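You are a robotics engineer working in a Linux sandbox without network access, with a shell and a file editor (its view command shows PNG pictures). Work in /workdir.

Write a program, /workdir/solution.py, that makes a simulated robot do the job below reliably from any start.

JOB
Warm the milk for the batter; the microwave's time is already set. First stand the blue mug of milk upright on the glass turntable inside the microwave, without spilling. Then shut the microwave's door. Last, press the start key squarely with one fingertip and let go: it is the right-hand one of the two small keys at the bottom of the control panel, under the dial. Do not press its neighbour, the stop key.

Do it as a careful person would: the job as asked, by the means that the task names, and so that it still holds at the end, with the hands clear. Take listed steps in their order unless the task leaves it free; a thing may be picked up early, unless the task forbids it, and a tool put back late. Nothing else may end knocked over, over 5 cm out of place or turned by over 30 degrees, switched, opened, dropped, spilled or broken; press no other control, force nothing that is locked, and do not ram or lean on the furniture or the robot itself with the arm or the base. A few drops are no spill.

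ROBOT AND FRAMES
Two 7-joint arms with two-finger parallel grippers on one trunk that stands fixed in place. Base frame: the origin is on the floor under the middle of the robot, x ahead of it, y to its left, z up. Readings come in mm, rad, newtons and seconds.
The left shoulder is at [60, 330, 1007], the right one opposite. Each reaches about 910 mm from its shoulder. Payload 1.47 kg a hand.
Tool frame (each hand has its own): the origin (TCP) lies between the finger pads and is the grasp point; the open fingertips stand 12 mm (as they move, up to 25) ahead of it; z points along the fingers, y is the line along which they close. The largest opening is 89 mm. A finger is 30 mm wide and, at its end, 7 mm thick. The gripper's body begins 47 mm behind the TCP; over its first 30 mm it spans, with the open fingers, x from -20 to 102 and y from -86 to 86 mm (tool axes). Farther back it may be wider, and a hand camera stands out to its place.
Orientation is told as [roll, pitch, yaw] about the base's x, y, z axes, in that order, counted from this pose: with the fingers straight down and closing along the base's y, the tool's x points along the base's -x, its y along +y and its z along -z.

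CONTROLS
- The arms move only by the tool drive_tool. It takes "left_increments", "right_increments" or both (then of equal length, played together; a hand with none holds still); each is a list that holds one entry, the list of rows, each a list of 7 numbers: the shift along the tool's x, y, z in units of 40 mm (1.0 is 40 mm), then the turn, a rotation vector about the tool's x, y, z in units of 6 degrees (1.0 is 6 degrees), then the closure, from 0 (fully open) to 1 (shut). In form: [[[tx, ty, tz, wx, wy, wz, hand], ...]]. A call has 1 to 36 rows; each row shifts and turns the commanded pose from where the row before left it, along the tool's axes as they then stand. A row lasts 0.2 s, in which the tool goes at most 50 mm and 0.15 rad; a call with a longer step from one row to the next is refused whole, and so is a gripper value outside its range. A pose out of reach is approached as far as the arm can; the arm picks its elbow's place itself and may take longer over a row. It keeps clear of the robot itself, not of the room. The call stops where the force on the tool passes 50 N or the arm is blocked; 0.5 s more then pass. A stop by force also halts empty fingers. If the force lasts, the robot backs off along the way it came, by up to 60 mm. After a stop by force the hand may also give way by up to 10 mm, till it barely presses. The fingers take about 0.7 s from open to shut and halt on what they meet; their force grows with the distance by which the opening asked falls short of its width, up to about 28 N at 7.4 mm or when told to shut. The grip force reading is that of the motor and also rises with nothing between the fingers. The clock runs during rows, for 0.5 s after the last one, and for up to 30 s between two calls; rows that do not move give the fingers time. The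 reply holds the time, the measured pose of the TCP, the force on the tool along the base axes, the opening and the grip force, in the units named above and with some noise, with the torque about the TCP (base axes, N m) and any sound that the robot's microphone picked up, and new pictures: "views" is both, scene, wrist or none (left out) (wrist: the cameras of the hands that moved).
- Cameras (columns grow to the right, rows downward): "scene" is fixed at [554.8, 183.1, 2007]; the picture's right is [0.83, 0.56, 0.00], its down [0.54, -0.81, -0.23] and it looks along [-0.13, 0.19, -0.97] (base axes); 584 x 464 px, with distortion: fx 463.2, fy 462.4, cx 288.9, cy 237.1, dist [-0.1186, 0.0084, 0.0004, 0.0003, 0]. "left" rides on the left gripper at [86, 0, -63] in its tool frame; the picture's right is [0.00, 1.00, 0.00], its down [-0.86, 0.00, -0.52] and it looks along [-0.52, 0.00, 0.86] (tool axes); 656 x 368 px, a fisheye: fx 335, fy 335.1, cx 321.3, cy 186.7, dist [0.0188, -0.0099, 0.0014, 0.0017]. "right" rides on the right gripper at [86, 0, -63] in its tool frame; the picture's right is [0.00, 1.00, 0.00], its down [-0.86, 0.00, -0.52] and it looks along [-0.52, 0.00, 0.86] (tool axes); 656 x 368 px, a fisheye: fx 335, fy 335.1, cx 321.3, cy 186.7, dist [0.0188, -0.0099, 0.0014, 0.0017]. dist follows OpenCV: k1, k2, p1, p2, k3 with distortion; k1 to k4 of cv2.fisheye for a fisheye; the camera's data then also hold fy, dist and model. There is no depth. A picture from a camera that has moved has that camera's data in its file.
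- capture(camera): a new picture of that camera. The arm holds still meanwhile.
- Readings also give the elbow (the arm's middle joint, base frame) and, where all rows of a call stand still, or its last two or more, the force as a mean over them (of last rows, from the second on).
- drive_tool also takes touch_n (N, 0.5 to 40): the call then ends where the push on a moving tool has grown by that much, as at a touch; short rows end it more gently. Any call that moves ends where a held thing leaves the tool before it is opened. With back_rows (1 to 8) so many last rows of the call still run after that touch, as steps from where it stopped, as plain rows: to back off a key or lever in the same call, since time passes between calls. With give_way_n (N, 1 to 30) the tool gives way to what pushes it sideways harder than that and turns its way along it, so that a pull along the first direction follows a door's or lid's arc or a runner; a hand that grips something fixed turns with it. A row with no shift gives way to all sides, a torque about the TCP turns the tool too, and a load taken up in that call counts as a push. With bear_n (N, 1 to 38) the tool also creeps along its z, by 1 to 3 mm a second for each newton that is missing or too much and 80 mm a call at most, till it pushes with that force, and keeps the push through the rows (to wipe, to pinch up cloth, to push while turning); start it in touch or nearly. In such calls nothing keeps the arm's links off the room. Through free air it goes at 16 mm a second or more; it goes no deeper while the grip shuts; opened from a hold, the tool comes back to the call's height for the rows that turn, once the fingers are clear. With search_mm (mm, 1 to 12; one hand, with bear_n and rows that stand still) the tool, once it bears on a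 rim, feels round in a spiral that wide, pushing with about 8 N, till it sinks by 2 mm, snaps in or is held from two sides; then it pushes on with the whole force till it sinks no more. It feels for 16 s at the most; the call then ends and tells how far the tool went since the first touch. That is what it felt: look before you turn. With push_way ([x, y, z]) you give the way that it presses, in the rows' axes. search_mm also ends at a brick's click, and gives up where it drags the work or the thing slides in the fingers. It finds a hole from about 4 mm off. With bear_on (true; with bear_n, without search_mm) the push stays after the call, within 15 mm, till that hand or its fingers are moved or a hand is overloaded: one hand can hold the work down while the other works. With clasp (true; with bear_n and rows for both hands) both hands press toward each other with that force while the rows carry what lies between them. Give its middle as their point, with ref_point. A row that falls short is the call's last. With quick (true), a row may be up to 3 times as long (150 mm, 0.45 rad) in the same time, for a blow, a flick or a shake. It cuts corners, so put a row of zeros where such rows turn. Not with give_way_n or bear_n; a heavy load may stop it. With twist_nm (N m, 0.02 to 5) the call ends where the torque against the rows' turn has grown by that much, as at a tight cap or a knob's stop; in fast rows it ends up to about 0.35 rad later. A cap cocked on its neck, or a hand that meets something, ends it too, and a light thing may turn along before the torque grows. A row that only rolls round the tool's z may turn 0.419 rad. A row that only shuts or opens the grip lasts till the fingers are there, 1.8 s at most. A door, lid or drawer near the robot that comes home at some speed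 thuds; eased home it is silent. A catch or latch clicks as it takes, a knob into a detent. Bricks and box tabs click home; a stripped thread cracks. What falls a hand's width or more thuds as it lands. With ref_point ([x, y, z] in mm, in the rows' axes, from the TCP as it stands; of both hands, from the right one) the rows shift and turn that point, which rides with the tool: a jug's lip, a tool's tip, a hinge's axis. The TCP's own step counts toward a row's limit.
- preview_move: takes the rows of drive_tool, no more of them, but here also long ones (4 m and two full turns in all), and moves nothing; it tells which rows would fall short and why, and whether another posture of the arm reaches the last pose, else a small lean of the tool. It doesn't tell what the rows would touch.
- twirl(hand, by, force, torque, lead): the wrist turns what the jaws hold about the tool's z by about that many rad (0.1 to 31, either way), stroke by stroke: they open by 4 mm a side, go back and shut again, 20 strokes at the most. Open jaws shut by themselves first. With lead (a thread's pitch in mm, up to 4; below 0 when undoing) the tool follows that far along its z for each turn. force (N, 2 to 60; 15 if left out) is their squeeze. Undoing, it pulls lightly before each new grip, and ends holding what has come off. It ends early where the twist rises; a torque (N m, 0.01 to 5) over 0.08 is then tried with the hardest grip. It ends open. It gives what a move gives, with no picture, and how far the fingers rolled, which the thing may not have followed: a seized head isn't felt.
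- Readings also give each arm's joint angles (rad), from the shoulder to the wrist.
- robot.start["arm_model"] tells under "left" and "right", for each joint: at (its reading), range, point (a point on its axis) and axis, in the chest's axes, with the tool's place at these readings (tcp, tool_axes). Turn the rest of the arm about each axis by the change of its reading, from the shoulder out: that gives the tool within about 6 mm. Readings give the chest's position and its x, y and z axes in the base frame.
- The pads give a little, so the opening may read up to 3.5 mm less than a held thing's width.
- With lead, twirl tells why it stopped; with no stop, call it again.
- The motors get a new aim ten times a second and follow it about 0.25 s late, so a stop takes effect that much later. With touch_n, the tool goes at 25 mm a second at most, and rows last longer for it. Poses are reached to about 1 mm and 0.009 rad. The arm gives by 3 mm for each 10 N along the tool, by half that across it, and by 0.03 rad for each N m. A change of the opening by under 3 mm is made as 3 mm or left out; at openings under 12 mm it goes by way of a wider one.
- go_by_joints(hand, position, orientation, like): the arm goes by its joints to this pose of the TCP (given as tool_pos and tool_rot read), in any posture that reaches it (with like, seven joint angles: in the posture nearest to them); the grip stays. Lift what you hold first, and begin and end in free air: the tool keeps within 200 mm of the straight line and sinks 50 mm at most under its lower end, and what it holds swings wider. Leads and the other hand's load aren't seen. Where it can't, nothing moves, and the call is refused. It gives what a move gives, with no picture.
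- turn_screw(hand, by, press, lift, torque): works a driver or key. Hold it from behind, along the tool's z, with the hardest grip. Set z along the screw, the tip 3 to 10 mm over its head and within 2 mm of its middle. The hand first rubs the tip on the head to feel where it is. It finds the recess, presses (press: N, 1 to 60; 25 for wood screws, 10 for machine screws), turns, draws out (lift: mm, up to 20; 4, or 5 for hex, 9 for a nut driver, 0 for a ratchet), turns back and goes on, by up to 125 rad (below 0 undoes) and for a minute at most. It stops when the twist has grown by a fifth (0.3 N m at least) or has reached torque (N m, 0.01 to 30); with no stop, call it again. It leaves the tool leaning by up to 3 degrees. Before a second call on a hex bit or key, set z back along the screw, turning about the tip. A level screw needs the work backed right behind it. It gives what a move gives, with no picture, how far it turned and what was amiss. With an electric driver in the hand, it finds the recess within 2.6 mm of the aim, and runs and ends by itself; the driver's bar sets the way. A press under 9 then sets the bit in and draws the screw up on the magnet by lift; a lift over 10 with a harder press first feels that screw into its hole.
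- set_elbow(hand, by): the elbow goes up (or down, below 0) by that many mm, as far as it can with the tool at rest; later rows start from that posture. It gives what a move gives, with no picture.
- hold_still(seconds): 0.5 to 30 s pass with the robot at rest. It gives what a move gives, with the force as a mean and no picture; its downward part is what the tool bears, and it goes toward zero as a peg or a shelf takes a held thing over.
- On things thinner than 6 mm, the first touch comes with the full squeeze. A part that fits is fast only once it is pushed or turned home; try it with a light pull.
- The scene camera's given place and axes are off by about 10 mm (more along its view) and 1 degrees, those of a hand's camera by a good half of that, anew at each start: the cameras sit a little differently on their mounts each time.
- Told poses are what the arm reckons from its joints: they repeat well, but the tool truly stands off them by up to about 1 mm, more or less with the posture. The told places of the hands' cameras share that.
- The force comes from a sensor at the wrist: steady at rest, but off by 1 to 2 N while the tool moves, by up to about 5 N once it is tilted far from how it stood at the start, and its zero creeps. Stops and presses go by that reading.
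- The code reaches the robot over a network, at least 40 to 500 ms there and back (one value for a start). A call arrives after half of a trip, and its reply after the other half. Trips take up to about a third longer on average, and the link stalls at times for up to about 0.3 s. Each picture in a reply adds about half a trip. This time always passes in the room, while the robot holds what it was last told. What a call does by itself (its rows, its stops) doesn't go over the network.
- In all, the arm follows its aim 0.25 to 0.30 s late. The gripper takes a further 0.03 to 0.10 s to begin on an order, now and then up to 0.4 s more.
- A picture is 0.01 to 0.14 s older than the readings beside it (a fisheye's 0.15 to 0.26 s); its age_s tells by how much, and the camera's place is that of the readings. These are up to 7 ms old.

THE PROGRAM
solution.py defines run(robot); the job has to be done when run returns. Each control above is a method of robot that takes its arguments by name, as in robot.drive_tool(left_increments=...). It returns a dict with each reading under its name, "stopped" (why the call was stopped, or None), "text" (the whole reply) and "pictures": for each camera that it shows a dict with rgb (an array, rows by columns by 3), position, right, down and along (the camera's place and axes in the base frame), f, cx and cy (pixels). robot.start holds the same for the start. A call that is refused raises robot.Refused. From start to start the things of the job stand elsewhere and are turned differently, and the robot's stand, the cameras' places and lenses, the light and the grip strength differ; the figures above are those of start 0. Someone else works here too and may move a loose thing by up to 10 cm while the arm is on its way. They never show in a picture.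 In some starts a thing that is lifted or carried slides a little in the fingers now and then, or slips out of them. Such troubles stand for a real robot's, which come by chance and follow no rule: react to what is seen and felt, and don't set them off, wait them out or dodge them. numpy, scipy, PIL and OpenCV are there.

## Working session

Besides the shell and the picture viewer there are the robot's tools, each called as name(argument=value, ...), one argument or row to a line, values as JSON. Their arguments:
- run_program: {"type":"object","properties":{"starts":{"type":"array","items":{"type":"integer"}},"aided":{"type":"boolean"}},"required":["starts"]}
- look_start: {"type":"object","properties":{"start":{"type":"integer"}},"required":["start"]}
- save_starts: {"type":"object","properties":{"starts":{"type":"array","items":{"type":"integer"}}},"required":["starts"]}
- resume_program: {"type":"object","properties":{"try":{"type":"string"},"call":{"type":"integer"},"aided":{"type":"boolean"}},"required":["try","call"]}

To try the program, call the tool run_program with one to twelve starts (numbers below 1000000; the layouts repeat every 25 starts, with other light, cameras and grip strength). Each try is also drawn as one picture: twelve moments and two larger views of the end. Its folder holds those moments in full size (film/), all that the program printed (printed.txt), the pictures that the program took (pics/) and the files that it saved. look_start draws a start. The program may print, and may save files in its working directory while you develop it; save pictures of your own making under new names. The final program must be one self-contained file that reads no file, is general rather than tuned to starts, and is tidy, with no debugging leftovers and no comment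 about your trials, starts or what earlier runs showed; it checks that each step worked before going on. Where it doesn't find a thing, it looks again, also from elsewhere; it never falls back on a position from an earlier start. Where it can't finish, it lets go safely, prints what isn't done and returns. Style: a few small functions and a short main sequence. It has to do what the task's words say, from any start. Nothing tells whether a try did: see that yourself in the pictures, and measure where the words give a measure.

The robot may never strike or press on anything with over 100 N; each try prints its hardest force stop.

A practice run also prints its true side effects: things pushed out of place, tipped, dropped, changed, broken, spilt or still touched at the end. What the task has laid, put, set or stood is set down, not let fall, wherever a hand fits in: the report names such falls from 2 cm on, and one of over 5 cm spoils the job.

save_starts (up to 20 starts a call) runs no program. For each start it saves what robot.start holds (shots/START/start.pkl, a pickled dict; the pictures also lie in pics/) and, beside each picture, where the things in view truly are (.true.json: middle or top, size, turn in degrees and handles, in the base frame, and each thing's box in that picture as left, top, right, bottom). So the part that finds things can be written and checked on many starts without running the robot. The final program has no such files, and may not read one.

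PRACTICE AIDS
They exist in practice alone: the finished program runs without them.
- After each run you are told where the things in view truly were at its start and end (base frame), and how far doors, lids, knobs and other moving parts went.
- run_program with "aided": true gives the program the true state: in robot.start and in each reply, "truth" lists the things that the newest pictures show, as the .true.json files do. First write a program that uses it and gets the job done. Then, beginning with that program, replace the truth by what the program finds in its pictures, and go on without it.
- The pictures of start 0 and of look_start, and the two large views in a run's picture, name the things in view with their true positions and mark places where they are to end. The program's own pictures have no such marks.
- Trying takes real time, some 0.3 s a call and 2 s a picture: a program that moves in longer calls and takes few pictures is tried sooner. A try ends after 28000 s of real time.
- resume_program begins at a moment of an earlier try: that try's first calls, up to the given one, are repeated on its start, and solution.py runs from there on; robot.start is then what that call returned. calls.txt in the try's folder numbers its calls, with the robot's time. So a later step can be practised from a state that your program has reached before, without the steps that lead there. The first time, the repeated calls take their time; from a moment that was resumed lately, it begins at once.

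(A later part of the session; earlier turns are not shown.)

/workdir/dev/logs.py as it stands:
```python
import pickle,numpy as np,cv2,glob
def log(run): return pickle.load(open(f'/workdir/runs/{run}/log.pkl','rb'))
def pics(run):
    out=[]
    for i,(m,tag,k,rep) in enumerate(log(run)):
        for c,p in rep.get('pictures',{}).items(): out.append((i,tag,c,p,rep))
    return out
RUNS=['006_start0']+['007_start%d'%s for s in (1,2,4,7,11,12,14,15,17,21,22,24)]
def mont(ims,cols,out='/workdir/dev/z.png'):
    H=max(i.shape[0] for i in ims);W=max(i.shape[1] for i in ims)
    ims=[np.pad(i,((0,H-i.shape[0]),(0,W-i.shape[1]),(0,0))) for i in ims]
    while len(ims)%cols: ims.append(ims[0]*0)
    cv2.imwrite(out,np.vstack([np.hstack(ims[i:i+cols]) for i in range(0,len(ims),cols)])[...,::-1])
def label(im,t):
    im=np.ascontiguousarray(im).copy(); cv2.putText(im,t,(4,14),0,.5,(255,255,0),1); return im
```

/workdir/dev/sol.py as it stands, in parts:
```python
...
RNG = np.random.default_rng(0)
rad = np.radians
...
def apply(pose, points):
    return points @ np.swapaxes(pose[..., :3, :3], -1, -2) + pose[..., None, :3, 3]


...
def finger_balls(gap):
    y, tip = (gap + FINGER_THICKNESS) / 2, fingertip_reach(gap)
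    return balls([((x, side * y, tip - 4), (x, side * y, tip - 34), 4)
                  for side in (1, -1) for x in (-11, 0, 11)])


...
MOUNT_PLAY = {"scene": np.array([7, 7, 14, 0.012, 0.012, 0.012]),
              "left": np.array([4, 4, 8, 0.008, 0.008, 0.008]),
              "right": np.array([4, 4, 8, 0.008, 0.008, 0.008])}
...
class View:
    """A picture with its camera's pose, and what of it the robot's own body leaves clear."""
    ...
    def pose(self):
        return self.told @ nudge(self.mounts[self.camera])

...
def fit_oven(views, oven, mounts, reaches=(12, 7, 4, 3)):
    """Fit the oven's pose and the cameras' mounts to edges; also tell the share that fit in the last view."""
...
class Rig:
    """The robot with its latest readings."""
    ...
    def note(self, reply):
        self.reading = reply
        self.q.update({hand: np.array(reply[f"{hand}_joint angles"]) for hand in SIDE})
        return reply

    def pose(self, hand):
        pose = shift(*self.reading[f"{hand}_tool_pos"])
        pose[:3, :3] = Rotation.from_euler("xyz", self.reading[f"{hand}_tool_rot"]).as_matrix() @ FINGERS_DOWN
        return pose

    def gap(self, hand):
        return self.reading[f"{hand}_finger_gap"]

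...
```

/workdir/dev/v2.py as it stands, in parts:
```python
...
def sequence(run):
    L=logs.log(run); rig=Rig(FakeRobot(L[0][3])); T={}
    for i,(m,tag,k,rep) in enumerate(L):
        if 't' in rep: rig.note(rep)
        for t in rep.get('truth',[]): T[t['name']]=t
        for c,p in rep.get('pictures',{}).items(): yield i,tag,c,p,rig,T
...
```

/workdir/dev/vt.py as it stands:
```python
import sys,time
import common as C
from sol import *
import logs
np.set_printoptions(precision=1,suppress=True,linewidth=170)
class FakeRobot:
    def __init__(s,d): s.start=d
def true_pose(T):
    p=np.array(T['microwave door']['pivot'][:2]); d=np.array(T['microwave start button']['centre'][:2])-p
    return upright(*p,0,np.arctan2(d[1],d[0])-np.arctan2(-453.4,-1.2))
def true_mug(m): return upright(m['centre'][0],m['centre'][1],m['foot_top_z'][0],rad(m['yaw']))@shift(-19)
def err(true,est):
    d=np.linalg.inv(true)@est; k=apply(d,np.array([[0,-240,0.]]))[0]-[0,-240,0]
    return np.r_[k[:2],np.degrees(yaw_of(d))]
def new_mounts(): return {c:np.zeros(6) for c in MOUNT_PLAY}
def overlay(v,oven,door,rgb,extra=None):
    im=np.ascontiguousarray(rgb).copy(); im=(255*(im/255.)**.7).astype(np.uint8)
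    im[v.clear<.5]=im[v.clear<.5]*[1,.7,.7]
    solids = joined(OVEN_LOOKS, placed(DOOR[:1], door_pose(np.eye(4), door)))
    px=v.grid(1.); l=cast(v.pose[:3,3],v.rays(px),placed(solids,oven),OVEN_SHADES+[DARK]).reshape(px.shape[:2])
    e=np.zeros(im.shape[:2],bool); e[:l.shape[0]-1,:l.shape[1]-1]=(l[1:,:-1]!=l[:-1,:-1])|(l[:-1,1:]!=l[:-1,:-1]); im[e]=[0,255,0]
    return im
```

View /workdir/dev/z.png

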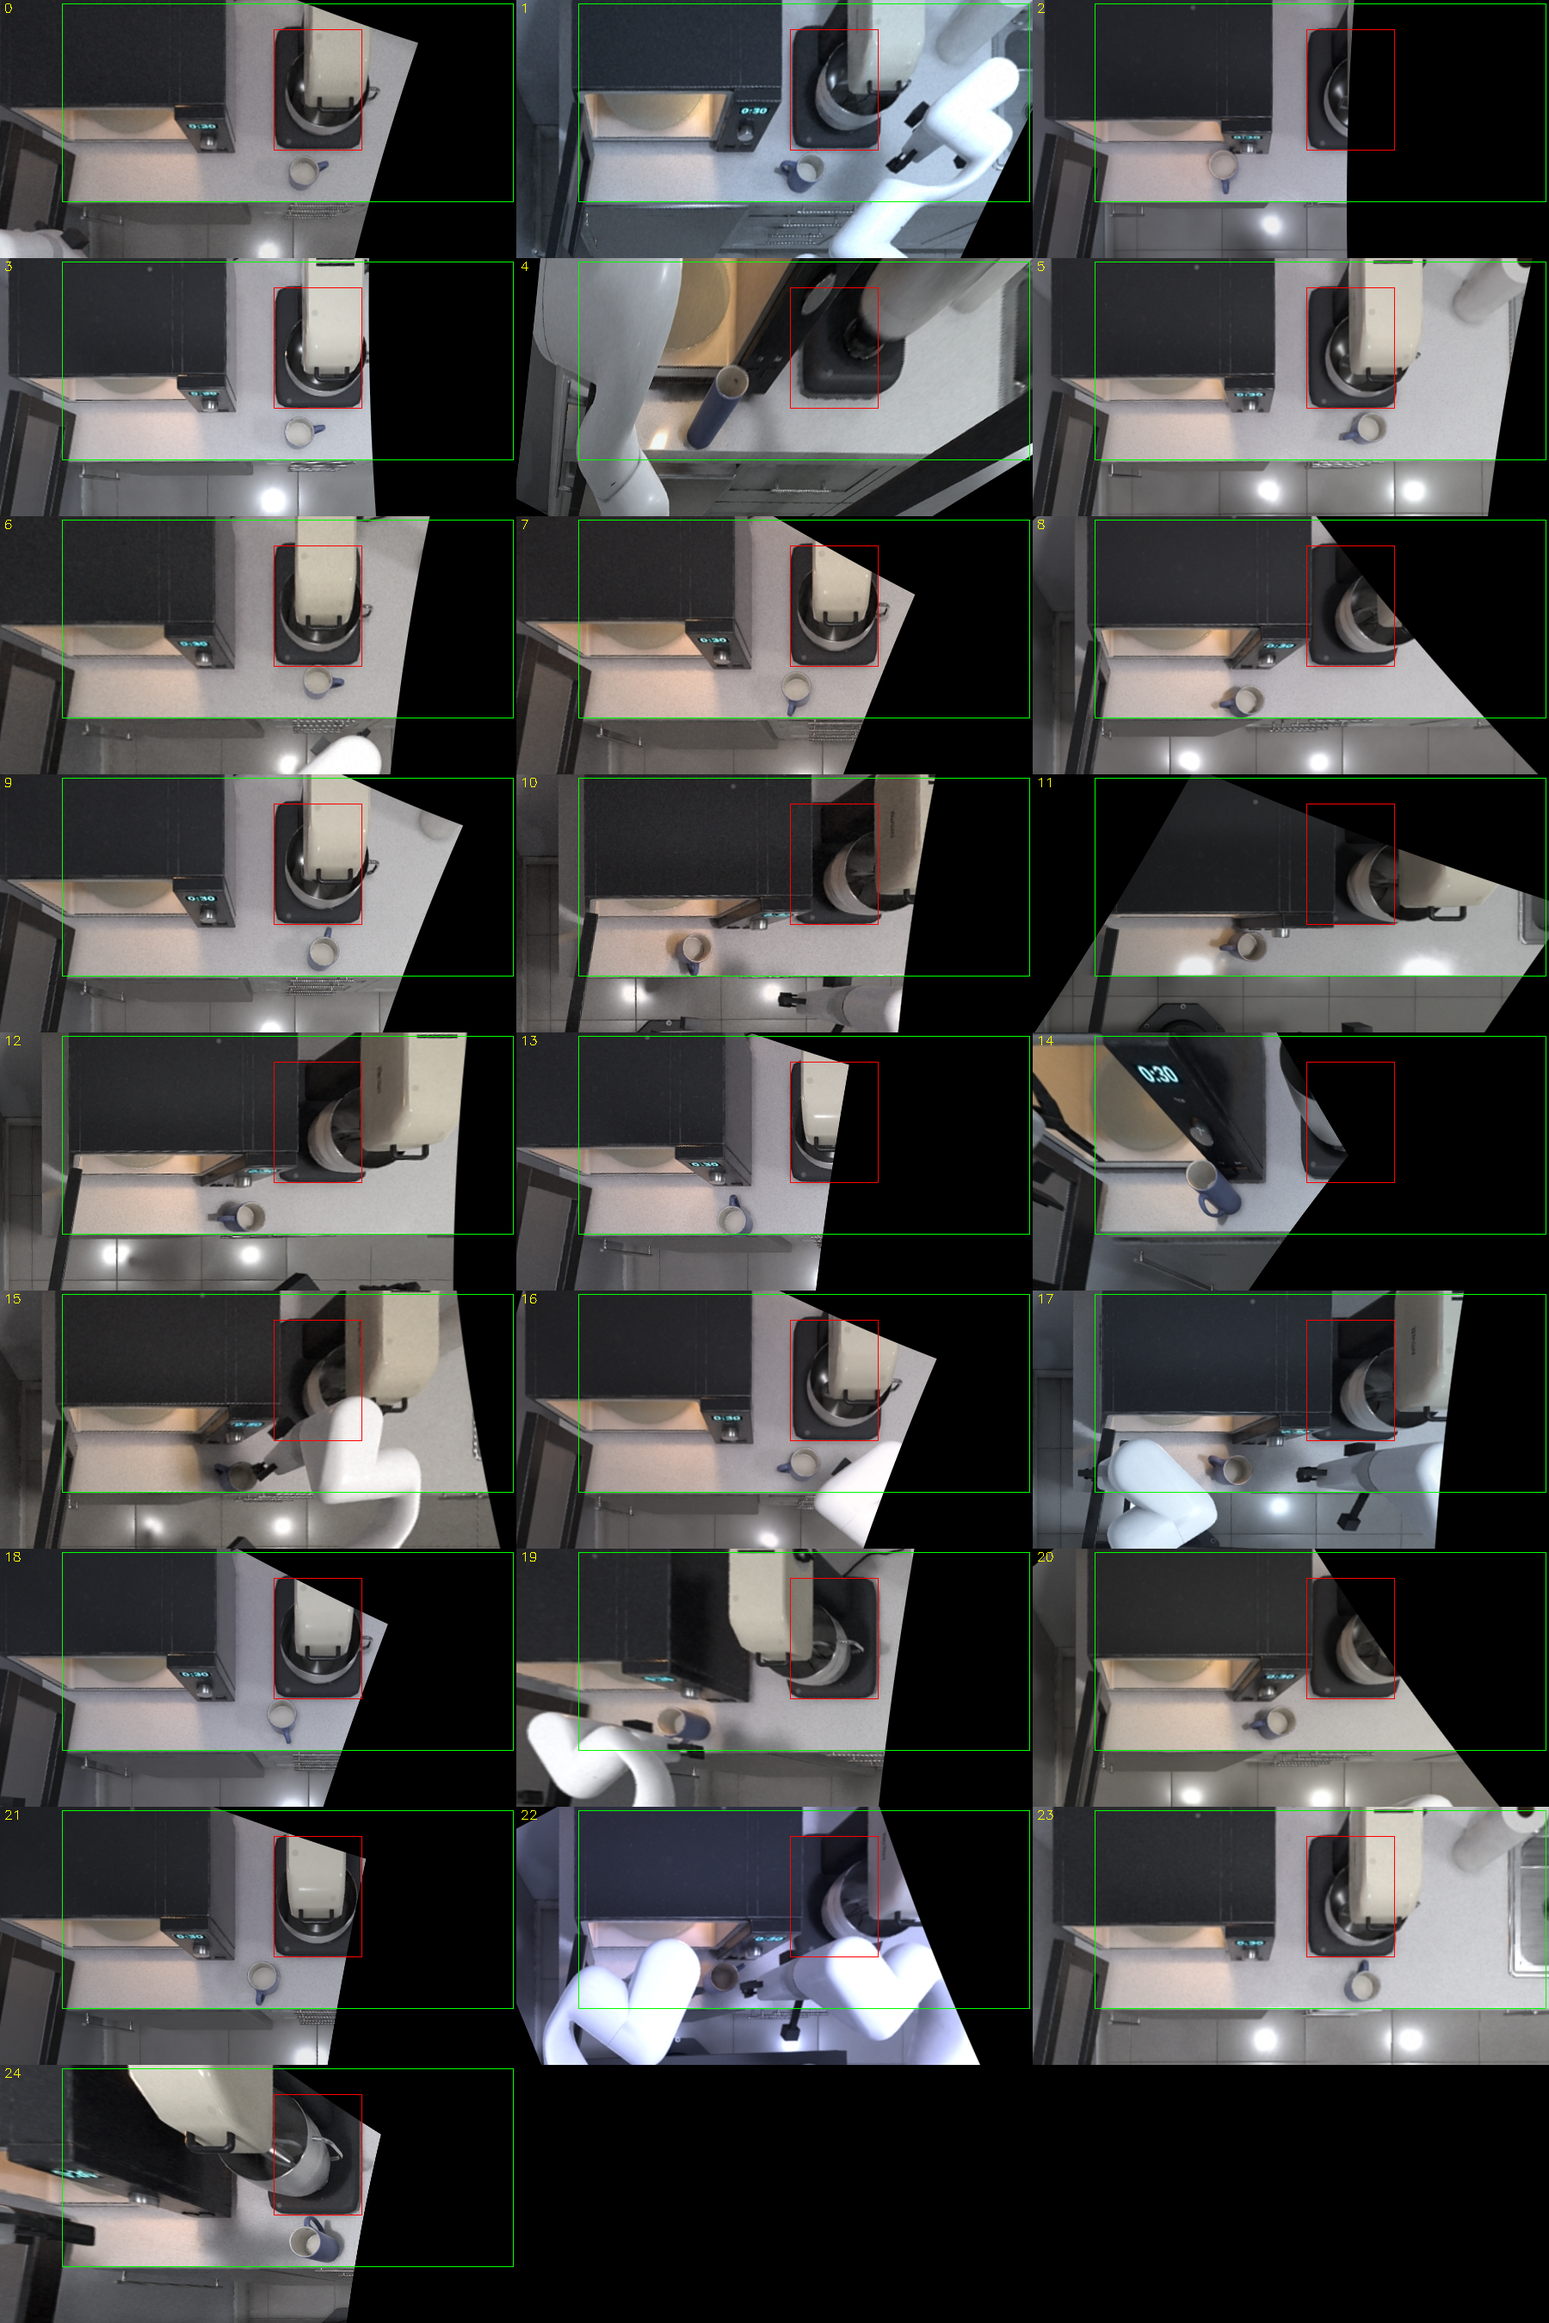

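```bash
cd /workdir/dev; cat > v5.py <<'EOF'
from v2 import *
import sol
for run in ('007_start22','007_start11','007_start15','007_start24'):
    print(run); L=logs.log(run)
    for i,tag,c,p,rig,T in sequence(run):
        if i==0: tr=true_pose(T)
        if c=='scene' or tag not in('','survey','mugtop','pregrasp','inside','shut','left','running'): continue
        M=new_mounts(); v=View(c,p,rig,M); v.door=rad(T['microwave door']['now'])
        best=None
        for k in range(6):
            M[c]=RNG.normal(0,MOUNT_PLAY[c])*(k>0)
            o,sh=fit_oven([v],tr,M,(16,10,6,4,3))
            if best is None or sh>best[0]: best=(sh,M[c].copy(),o)
        sh,m,o=best
        cam=np.linalg.inv(rig.pose(c))@v.told
        print('  ',i,tag,c,'%.2f'%sh,m[:3],np.degrees(m[3:]),err(tr,o),'prev',L[i-1][0],'cam in tool',cam[:3,3],p['age_s'],err(tr,true_pose(T)))
EOF
OMP_NUM_THREADS=1 python3 v5.py
```

```text
007_start22
   0  right 0.93 [  1.4   3.8 -16.9] [0.  0.2 0.3] [ 0.4 -1.   0.6] prev capture cam in tool [ 84.9  -0.  -61.2] 0.213 [ 0. -0. -0.]
   0  left 0.95 [-5.  -4.9 10.6] [ 0.  -0.4 -0.4] [ 1.7 -4.2 -0. ] prev capture cam in tool [ 87.2   0.  -63.1] 0.244 [ 0. -0. -0.]
   31 mugtop right 0.90 [  2.    4.5 -17.4] [-0.2  0.1  0.2] [-1.9  1.7  0.7] prev go_by_joints cam in tool [ 85.    0.2 -60.8] 0.21 [ 0. -0. -0.]
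   36 pregrasp right 0.50 [  3.1   4.8 -17.5] [-0.   0.1  0.5] [-18.3   9.7  -0.5] prev go_by_joints cam in tool [ 85.3  -1.1 -60.7] 0.207 [ 0. -0. -0.]
   49 left right 0.99 [  2.8   4.4 -17.5] [-0.1 -0.   0.5] [ 0.4 -1.8  0.5] prev drive_tool cam in tool [ 85.1  -0.4 -60.7] 0.214 [ 0. -0. -0.]
   52 inside right 0.99 [  3.4   4.5 -17.3] [-0.1 -0.1  0.6] [-0.1 -0.8  0.4] prev go_by_joints cam in tool [ 85.2  -1.  -61.1] 0.188 [ 0. -0. -0.]
007_start11
   0  right 0.89 [ -7.7   7.2 -10.9] [ 0.4 -0.1 -0. ] [-5.3 -6.5  0.6] prev go_by_joints cam in tool [ 86.   -0.2 -62.4] 0.242 [-0.  0. -0.]
   0  left 0.91 [ -0.1  -4.8 -14.1] [-0.4  0.   0.1] [ 4.1 -3.7 -0. ] prev go_by_joints cam in tool [ 87.3   0.2 -62.7] 0.202 [-0.  0. -0.]
   16 survey left 0.86 [-4.9 -1.5 -0. ] [ 0.2 -0.4  0.1] [-1.  13.3  0. ] prev go_by_joints cam in tool [ 87.1   0.1 -63. ] 0.209 [-0.  0. -0.]
   28 mugtop right 0.89 [-2.6  6.9 -0.7] [-0.4 -0.   0.3] [0.3 1.1 0.3] prev go_by_joints cam in tool [ 85.7  -0.4 -62.4] 0.244 [-0.  0. -0.]
   43 pregrasp left 0.72 [-5.1 -2.2  0.1] [-0.3 -0.4  0.1] [-0.2 -1.6  0.1] prev go_by_joints cam in tool [ 87.1   0.3 -62.8] 0.203 [-0.  0. -0.]
   56 left left 0.70 [-5.7 -2.3  0.2] [-0.5 -0.2  0.1] [17.3 -0.1  0. ] prev drive_tool cam in tool [ 87.2   0.5 -63. ] 0.212 [-0.  0. -0.]
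   59 inside left 0.98 [-5.7 -1.7 -0.1] [-0.1 -0.  -0.3] [-0.4 -1.4  0.3] prev go_by_joints cam in tool [ 86.8  -0.1 -62.9] 0.191 [-0.  0. -0.]
   85 shut left 0.88 [-5.5 -2.1  0.3] [-0.2 -0.1 -0.1] [-0.9  1.6  0.5] prev go_by_joints cam in tool [ 87.2  -0.  -62.9] 0.207 [-0.  0. -0.]
   108 running right 0.86 [-3.1  8.1 -1.2] [0.3 0.1 0.2] [3.6 1.2 0.3] prev go_by_joints cam in tool [ 85.8  -0.1 -62.3] 0.25 [-0.  0. -0.]
007_start15
   0  right 0.86 [-1.3 -1.5 11.7] [0.1 0.4 0. ] [ 0.7 -3.3 -0. ] prev go_by_joints cam in tool [ 86.   -0.4 -62.2] 0.227 [0. 0. 0.]
   0  left 0.92 [ 0.   1.1 -4.1] [-0.1  0.  -0.1] [-2.1  6.5  0.1] prev go_by_joints cam in tool [ 87.2   0.5 -62.9] 0.238 [0. 0. 0.]
   13 survey left 0.87 [ 0.9  0.9 -3.9] [-0.2 -0.1  0. ] [-1.   9.  -0.4] prev go_by_joints cam in tool [ 87.7  -0.4 -63.4] 0.237 [0. 0. 0.]
   17 mugtop left 0.89 [-0.7 -0.  -4.1] [-0.8  0.3 -0.1] [-0.6  1.1  0.3] prev go_by_joints cam in tool [ 86.9   0.1 -62.5] 0.226 [0. 0. 0.]
   29 pregrasp right 0.65 [ 0.6 -1.9 11.6] [-0.1 -0.5  0.3] [ 0.1 -9.8  0.3] prev go_by_joints cam in tool [ 86.   -0.5 -62.1] 0.208 [0. 0. 0.]
   42 left right 0.82 [-0.4 -0.3 10.7] [ 1.2 -0.1  0.1] [ 5.7 10.  -0.9] prev drive_tool cam in tool [ 86.   -0.5 -62.3] 0.214 [0. 0. 0.]
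   47 inside right 0.81 [-0.5 -0.1 13.1] [-0.2  0.  -0.2] [ 18.7 -13.9  -0.7] prev go_by_joints cam in tool [ 85.9  -0.7 -62.5] 0.228 [0. 0. 0.]
   100 shut left 0.86 [-1.6  1.8 -4.2] [ 0.1  0.2 -0.4] [-0.6  0.4 -0.3] prev go_by_joints cam in tool [ 87.8   1.3 -63. ] 0.229 [0. 0. 0.]
   124 running right 0.79 [-0.9 -0.6 10.4] [ 0.8 -0.1  0.1] [ 6.2 -1.  -0.2] prev go_by_joints cam in tool [ 85.8  -0.1 -62.3] 0.231 [0. 0. 0.]
007_start24
   0  right 0.88 [-1.4  1.1  0.2] [ 0.1 -0.3 -0.2] [ 0.3 -2.4  0.1] prev capture cam in tool [ 85.9  -0.6 -62.7] 0.235 [ 0.  0. -0.]
   0  left 0.90 [-4.5  0.5 -2. ] [-0.4 -0.1  0.1] [0.2 9.2 0.2] prev capture cam in tool [ 87.3   0.  -63. ] 0.162 [ 0.  0. -0.]
   29 mugtop left 0.72 [-3.8  0.9 -2.3] [ 0.3 -0.4  0.3] [ 3.2 -2.   0.2] prev go_by_joints cam in tool [ 86.9   0.2 -62.9] 0.167 [ 0.  0. -0.]
   34 pregrasp left 0.73 [-4.3  0.8 -2.5] [-0.  -0.   0.2] [-1.4 -9.9  0.5] prev go_by_joints cam in tool [ 87.2  -0.2 -62.2] 0.188 [ 0.  0. -0.]
   48 left left 1.00 [-4.9 -0.3 -1.9] [-0.5  0.1  0.2] [ 0.  -2.1  0.4] prev drive_tool cam in tool [ 87.2   0.2 -62.9] 0.184 [ 0.  0. -0.]
   51 inside left 0.99 [-5.2 -0.4 -1.8] [-0.6  0.1 -0. ] [-0.5 -1.1  0.4] prev go_by_joints cam in tool [ 86.9   0.2 -63.1] 0.185 [ 0.  0. -0.]
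```

```bash
cd /workdir; for r in 010_start1 011_start24 012_start17; do echo $r; head -c 3800 runs/$r/printed.txt | cut -c1-210; done
```

```text
010_start1
[ 1.29  0.2  -0.89  2.42  1.52 -1.05 -0.6 ]
0.5 True [ 1.31  0.41 -0.94  2.46  1.45 -1.07 -0.37]
1 True [ 1.38  0.64 -1.06  2.51  1.38 -1.06 -0.13]
0.5 True [ 1.31  0.41 -0.95  2.47  1.44 -1.07 -0.36]
0 True [ 1.36  0.23 -0.96  2.41  1.54 -1.03 -0.61]
  5 go_by r t 165.0 [512.5, -411.7, 1053.0] F [0.0, 0.1, 0.7] gap 88.9 [-2.7  -2.02  2.26  0.22 -2.34  0.97  2.39] []
0.75 False [-1.34 -1.48  1.24  2.71 -0.93 -0.08  2.15]
011_start24
  22 drive l t 59.9 [210.3, 411.2, 1204.4] F [-0.1, 0.1, -0.1] gap 0.0  ['the left upper arm leant on something, up to 13 N', "stopped in row 32 (left hand): the force on the tool changed by as much as was aske
  24 drive l t 63.0 [220.3, 489.9, 1204.7] F [-0.2, 0.0, -0.1] gap 0.0  ['the left upper arm leant on something, up to 35 N', 'hardest press of base, trunk or arm so far: 35 N']
RES q [ 0.2  -1.03 -0.17  2.07 -0.26  1.95 -1.05] door 89.1 r 75.4 link1 [57.6  48.59] True
   start [ 0.25 -0.99 -0.36  2.   -0.41  1.93 -1.18]
  25 drive l t 65.8 [220.7, 490.4, 1205.0] F [-0.4, 0.2, 0.0] gap 0.0  ['the left upper arm leant on something, up to 62 N', 'hardest press of base, trunk or arm so far: 61 N', 'stops so far: 1', 'stopped in ro
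the left arm met something (stopped in row 3 (left hand): the arm was blocked (upper arm on something outside); the commanded pose is now the measured one)
  26 drive l t 68.6 [227.9, 494.1, 1206.5] F [-0.8, 0.0, 0.1] gap 0.0  ['the left upper arm leant on something, up to 62 N', 'hardest press of base, trunk or arm so far: 62 N', 'stops so far: 2', 'stopped in ro
the left arm met something (stopped in row 4 (left hand): the arm was blocked (upper arm on something outside); the commanded pose is now the measured one)
  27 drive l t 70.3 [221.8, 516.8, 1219.2] F [-0.4, 0.1, 0.1] gap 0.0  ['the left upper arm leant on something, up to 51 N', 'hardest press of base, trunk or arm so far: 62 N', 'stops so far: 3', 'stopped in ro
the left arm met something (stopped in row 5 (left hand): the arm was blocked (upper arm on something outside); the commanded pose is now the measured one)
  28 drive l t 72.7 [308.9, 464.2, 1269.4] F [0.0, 0.0, -0.1] gap 0.0  ['the left upper arm leant on something, up to 46 N', 'hardest press of base, trunk or arm so far: 62 N', 'stops so far: 3']
  29 go_by l t 73.8 [308.6, 464.6, 1269.4] F [-0.3, 0.1, -0.2] gap 0.0 [-0.47  0.12  0.12  0.03  0.22 -0.14 -0.24] ['the left upper arm leant on something, up to 45 N', 'hardest press of base, trunk or arm so f
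the left arm met something (stopped (left hand): the arm was blocked (upper arm on something outside); the commanded pose is now the measured one)
no way [-2.63  0.76  2.28  1.84  0.05  1.74  1.75]
  30 drive l t 84.6 [386.1, 387.6, 1372.0] F [-0.1, 0.0, -0.3] gap 0.0  ['the left upper arm leant on something, up to 44 N', 'hardest press of base, trunk or arm so far: 62 N', 'stops so far: 4']
  31 drive l t 88.2 [428.8, 308.1, 1430.4] F [0.1, 0.2, -0.1] gap 0.0  ['the left upper arm leant on something, up to 61 N', 'hardest press of base, trunk or arm so far: 62 N', 'stops so far: 5', 'stopped in ro
the left arm met something (stopped in row 8 (left hand): the arm was blocked (upper arm on something outside); the commanded pose is now the measured one)
  32 drive l t 90.5 [407.1, 319.7, 1483.3] F [0.6, 0.0, 0.1] gap 0.0  ['the left upper arm leant on something, up to 47 N', 'hardest press of base, trunk or arm so far: 62 N', 'stops so far: 5']
  33 go_by l t 93.4 [411.0, 317.8, 1473.6] F [0.8, 0.2, -0.1] gap 0.0 [-0.2   0.03  0.13  0.01  0.02  0.02 -0.0
012_start17
  8 go_by l t 17.4 [170.2, 483.6, 1726.9] F [0.1, 0.2, -0.4] gap 89.0 [ 0.04  0.01  0.05 -0.04  0.3  -0.01 -0.32] []
  24 drive l t 70.3 [196.2, 449.3, 1194.8] F [0.6, -0.1, 0.1] gap 0.0  ['the left upper arm leant on something, up to 8 N', "stopped in row 31 (left hand): the force on the tool changed by as much as was asked;
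RES q [-0.3  -0.93 -0.42  2.07  0.13  1.92  0.14] door 90.0 r 76.4 link1 [55.41 52.53] True
   start [-0.2  -0.78 -0.6   1.93  0.06  1.9   0.03]
  32 drive l t 92.9 [189.1, 439.7, 1202.2] F [0.3, 0.4, 0.5] gap 0.0  ['the left upper arm leant on something, up to 7 N', "stopped in row 30 (left hand): the force on the tool changed by as much as was asked; 
RES q [-0.54 -0.88 -0.07  2.02 -0.04  1.98 -0.48] door 89.7 r 74.8 link1 [65.74 35.66] True
   start [-0.54 -0.74 -0.19  1.95 -0.12  1.9  -0.6 ]
  36 go_by l t 101.0 [94.1, 550.4, 1389.5] F [-0.3, -0.4, 0.1] gap 0.0 [-0.63  0.41 -0.17 -0.04  0.58  0.2  -0.5 ] []
  42 drive l t 118.0 [219.0, 441.0, 1200.6] F [0.5, 0.5, 0.3] gap 0.0  ['the left upper arm leant on something, up to 8 N', "stopped in row 30 (left hand): the force on the tool changed by as much as was asked;
RES q [-0.7  -0.84  0.07  2.02  0.    1.91  0.78] door 89.2 r 72.2 link1 [68.81 22.  ] True
   start [-0.73 -0.69 -0.03  1.96 -0.06  1.82  0.67]
```

```bash
cd /workdir/dev; cat > v6.py <<'EOF'
from v2 import *
for run in logs.RUNS:
    L=logs.log(run); T={}; rig=Rig(FakeRobot(L[0][3])); print(run)
    for t in L[0][3]['truth']: T[t['name']]=t
    tr=true_pose(T); W=[]
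    for i,(m,tag,k,rep) in enumerate(L):
        if 't' in rep: rig.note(rep)
        for t in rep.get('truth',[]): T[t['name']]=t
        if m=='capture' and tag in('pregrasp','held','lifted','front','hover'):
            h=k['camera']; W.append('%s %.1f'%(tag[:2],rig.reading[h+'_contact_force'][2]))
        if m=='capture' and tag=='door' and k['camera']=='scene': print('    door now',T['microwave door']['now'])
        if m=='drive_tool' and k.get('touch_n') in(12,30,7):
            h='left' if 'left_increments' in k else 'right'
            P=np.linalg.inv(tr)@rig.pose(h); fb=finger_balls(rig.gap(h)); c=apply(P,fb[:,:3]); c=c[c[:,2]<1196]
            txt=[l[:50] for l in rep['text'].split('\n') if l.startswith(('heard','stopped'))]
            print('  ',i,k['touch_n'],'x %.1f'%(c[:,0].max()+4),'y %.0f'%c[c[:,0].argmax(),1],'F',tr[:3,:3].T@rep[h+'_contact_force'],txt)
    print('  ',' '.join(W))
EOF
python3 v6.py; python3 -c "
import logs
L=logs.log('007_start11'); print(L[77][3]['text']); print(L[77][3].keys()); print(L[75][3]['text'][-600:]); print(L[76][3]['text'][-600:])"
```

```text
006_start0
   53 12 x -213.1 y -213 F [ 0.3  0.1 -0.4] []
    door now 44.7
   62 12 x -11.4 y -300 F [-6.2  1.7 -1.3] ['stopped in row 25 (left hand): the force on the to']
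   63 30 x 0.4 y -301 F [-4.2  0.9 -0.4] ['heard: click', 'stopped in row 23 (left hand): the force on the to']
    door now -0.0
   87 7 x 0.3 y -534 F [-2.3  0.4 -0.1] ['heard: click', 'stopped in row 23 (left hand): the force on the to']
   pr -0.9 he 1.3 li -5.1 fr -5.2 ho -5.1
007_start1
   103 12 x -213.2 y -184 F [-0.3 -0.2  0. ] []
    door now 44.3
   111 12 x -11.6 y -303 F [-4.9 -0.4  0.8] ['stopped in row 25 (right hand): the force on the t']
   112 30 x 1.3 y -303 F [-31.1  -7.5   2.1] ['heard: click']
    door now -0.0
   139 7 x 1.2 y -518 F [-2.5 -0.2  1. ] ['heard: click', 'stopped in row 22 (right hand): the force on the t']
   pr 0.7 he 0.1 li -4.0 fr -4.0 ho -3.7 pr 0.5 he 3.4 li -3.5 fr -3.8 ho -3.4
007_start2
   90 12 x -185.4 y -175 F [-0.3  0.   0. ] []
    door now 45.0
   96 12 x -11.4 y -291 F [-6.3  1.   0. ] ['stopped in row 25 (left hand): the force on the to']
   97 30 x 0.3 y -290 F [-6.5  2.4  0.9] ['heard: click', 'stopped in row 24 (left hand): the force on the to']
    door now -0.0
   123 7 x 2.1 y -522 F [-6.3  0.7 -1.3] ['heard: click']
   pr 0.0 he 3.0 li -4.3 fr -4.3 ho -4.2 pr 0.0 he 2.7 li -4.3 fr -4.2 ho -4.3
007_start4
   51 12 x -272.7 y 46 F [-0.   0.6  0. ] ['stopped in row 8 (left hand): the force on the too']
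    door now 94.7
   pr 0.4 he 0.2 li -4.2 fr -4.4 ho -3.8
007_start7
   74 12 x -189.9 y -174 F [-0.1 -0.7  0.8] []
    door now 44.8
   84 12 x -10.9 y -272 F [-3.8 -0.5  1.6] ['stopped in row 24 (left hand): the force on the to']
   85 30 x 0.6 y -271 F [-3.6 -0.1  1.2] ['heard: click', 'stopped in row 24 (left hand): the force on the to']
    door now -0.0
   105 7 x 0.9 y -534 F [-1.1  0.4  1.6] ['heard: click', 'stopped in row 23 (right hand): the force on the t']
   pr 0.4 he 3.5 li -3.5 fr -4.5 ho -4.4 pr -0.1 he 0.1 li -4.2 fr -6.1 ho -6.1
007_start11
   65 12 x -213.6 y -213 F [ 0.2 -0.1  0.2] []
    door now 44.8
   75 12 x -10.5 y -277 F [-4.7  1.3  0.7] ['stopped in row 24 (left hand): the force on the to']
   76 30 x 0.3 y -276 F [-5.3  2.   1.6] ['heard: click', 'stopped in row 23 (left hand): the force on the to']
    door now -0.0
   102 7 x 1.3 y -535 F [-3.6  0.1 -0.8] ['heard: click', 'stopped in row 25 (right hand): the force on the t']
   pr 1.3 he 1.5 li -3.0 fr -2.8 ho -3.0
007_start12
   pr 0.5 he 16.0
007_start14
   pr -0.3 he 28.4
007_start15
   59 12 x -202.9 y -203 F [-0.7  0.  -0.1] []
    door now 44.7
   84 12 x -10.6 y -280 F [-4.2 -0.5  1.3] ['stopped in row 36 (right hand): the force on the t']
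   85 30 x 1.0 y -280 F [-4.7 -1.9  1.2] ['heard: click', 'stopped in row 24 (right hand): the force on the t']
    door now -0.0
   115 7 x 4.1 y -516 F [-4.5  0.7  0. ] ['heard: click']
   pr 0.1 he 3.3 li -4.2 fr -4.6 ho -4.0
007_start17
   48 12 x -243.2 y 6 F [ 0.5 -0.1  0.1] ['stopped in row 10 (left hand): the force on the to']
    door now 90.0
   pr -0.2 he 0.1 li -4.7 fr -4.1 ho -4.1
007_start21
   136 12 x -205.6 y -204 F [-0.1  0.1  0.5] []
    door now 44.7
   146 12 x -9.8 y -280 F [-6.2  1.9  0.2] ['stopped in row 24 (left hand): the force on the to']
   147 30 x 0.4 y -280 F [-7.8  3.1  1.3] ['heard: click', 'stopped in row 22 (left hand): the force on the to']
    door now -0.0
   171 7 x 2.1 y -521 F [-6.   1.3 -1.2] ['heard: click']
   pr 0.0 he 2.3 li -4.0 fr -4.6 ho -4.2 pr 1.1 he 3.8 li -3.2 fr -5.1 ho -4.9 pr -1.0 he -1.7 li -5.6 fr -4.5 ho -4.3
007_start22
   71 12 x -274.6 y 43 F [-0.2  0.5 -0.2] ['stopped in row 9 (left hand): the force on the too']
    door now 94.1
   pr -0.6 he -0.4 li -5.6 fr -4.3 ho -4.2
007_start24
   58 12 x -293.7 y 0 F [ 0.1 -0.1  0.1] ['stopped in row 11 (left hand): the force on the to']
    door now 87.7
   pr 0.3 he 2.9 li 3.2 fr 4.4 ho 7.4
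t: 164.0
left_tool_pos: [537.4, 80.1, 1185.2]
left_tool_rot: [1.04, 0.0, -2.105]
left_contact_force: [0.8, 0.4, 0.5]
left_wrist_torque: [0.01, 0.12, -0.11]
left_finger_gap: 0.0
left_finger_force: 20.3
left_joint angles: [-0.148, -0.445, 0.593, 2.253, 0.906, 0.304, 0.833]
left_elbow: [-22.1, 288.0, 1290.1]
right_tool_pos: [58.3, -329.4, 1782.8]
right_tool_rot: [2.864, 0.108, -1.513]
right_contact_force: [0.3, 0.3, 0.5]
right_wrist_torque: [0.14, 0.01, -0.05]
right_finger_gap: 88.7
right_finger_force: 0.1
right_joint angles: [-0.333, -0.892, -0.012, 1.7, -0.04, -0.51, -1.126]
right_elbow: [-125.0, -267.0, 1231.9]
left joints allow a turn about the tool's z of: [5.411, -2.443]
chest position: [-0.1, -0.0, 1007.1]
chest axes: [[1.0, 0.0, 0.0], [0.0, 1.0, 0.0], [0.0, 0.0, 1.0]]
dict_keys(['stopped', 'text', 't', 'left_tool_pos', 'left_tool_rot', 'left_contact_force', 'left_wrist_torque', 'left_finger_gap', 'left_finger_force', 'left_joint angles', 'left_elbow', 'right_tool_pos', 'right_tool_rot', 'right_contact_force', 'right_wrist_torque', 'right_finger_gap', 'right_finger_force', 'right_joint angles', 'right_elbow', "left joints allow a turn about the tool's z of", 'chest position', 'chest axes', 'truth', 'pictures'])
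tool_rot: [2.864, 0.108, -1.513]
right_contact_force: [0.0, 0.0, 0.6]
right_wrist_torque: [0.11, 0.08, -0.04]
right_finger_gap: 88.7
right_finger_force: 0.0
right_joint angles: [-0.333, -0.892, -0.012, 1.7, -0.04, -0.51, -1.126]
right_elbow: [-125.0, -267.0, 1231.9]
left joints allow a turn about the tool's z of: [5.411, -2.443]
chest position: [-0.2, -0.0, 1007.1]
chest axes: [[1.0, 0.0, 0.0002], [0.0, 1.0, 0.0], [-0.0002, 0.0, 1.0]]
stopped in row 24 (left hand): the force on the tool changed by as much as was asked; the commanded pose now lies on the row's line, as far along as the tool got
.108, -1.513]
right_contact_force: [0.1, 0.2, 0.7]
right_wrist_torque: [0.12, 0.06, -0.04]
right_finger_gap: 88.7
right_finger_force: 0.0
right_joint angles: [-0.333, -0.892, -0.012, 1.7, -0.04, -0.51, -1.126]
right_elbow: [-125.0, -267.0, 1231.9]
left joints allow a turn about the tool's z of: [5.411, -2.443]
chest position: [-0.3, 0.1, 1007.1]
chest axes: [[1.0, 0.0, 0.0002], [0.0, 1.0, -0.0001], [-0.0002, 0.0001, 1.0]]
heard: click
stopped in row 23 (left hand): the force on the tool changed by as much as was asked; the commanded pose now lies on the row's line, as far along as the tool got
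```

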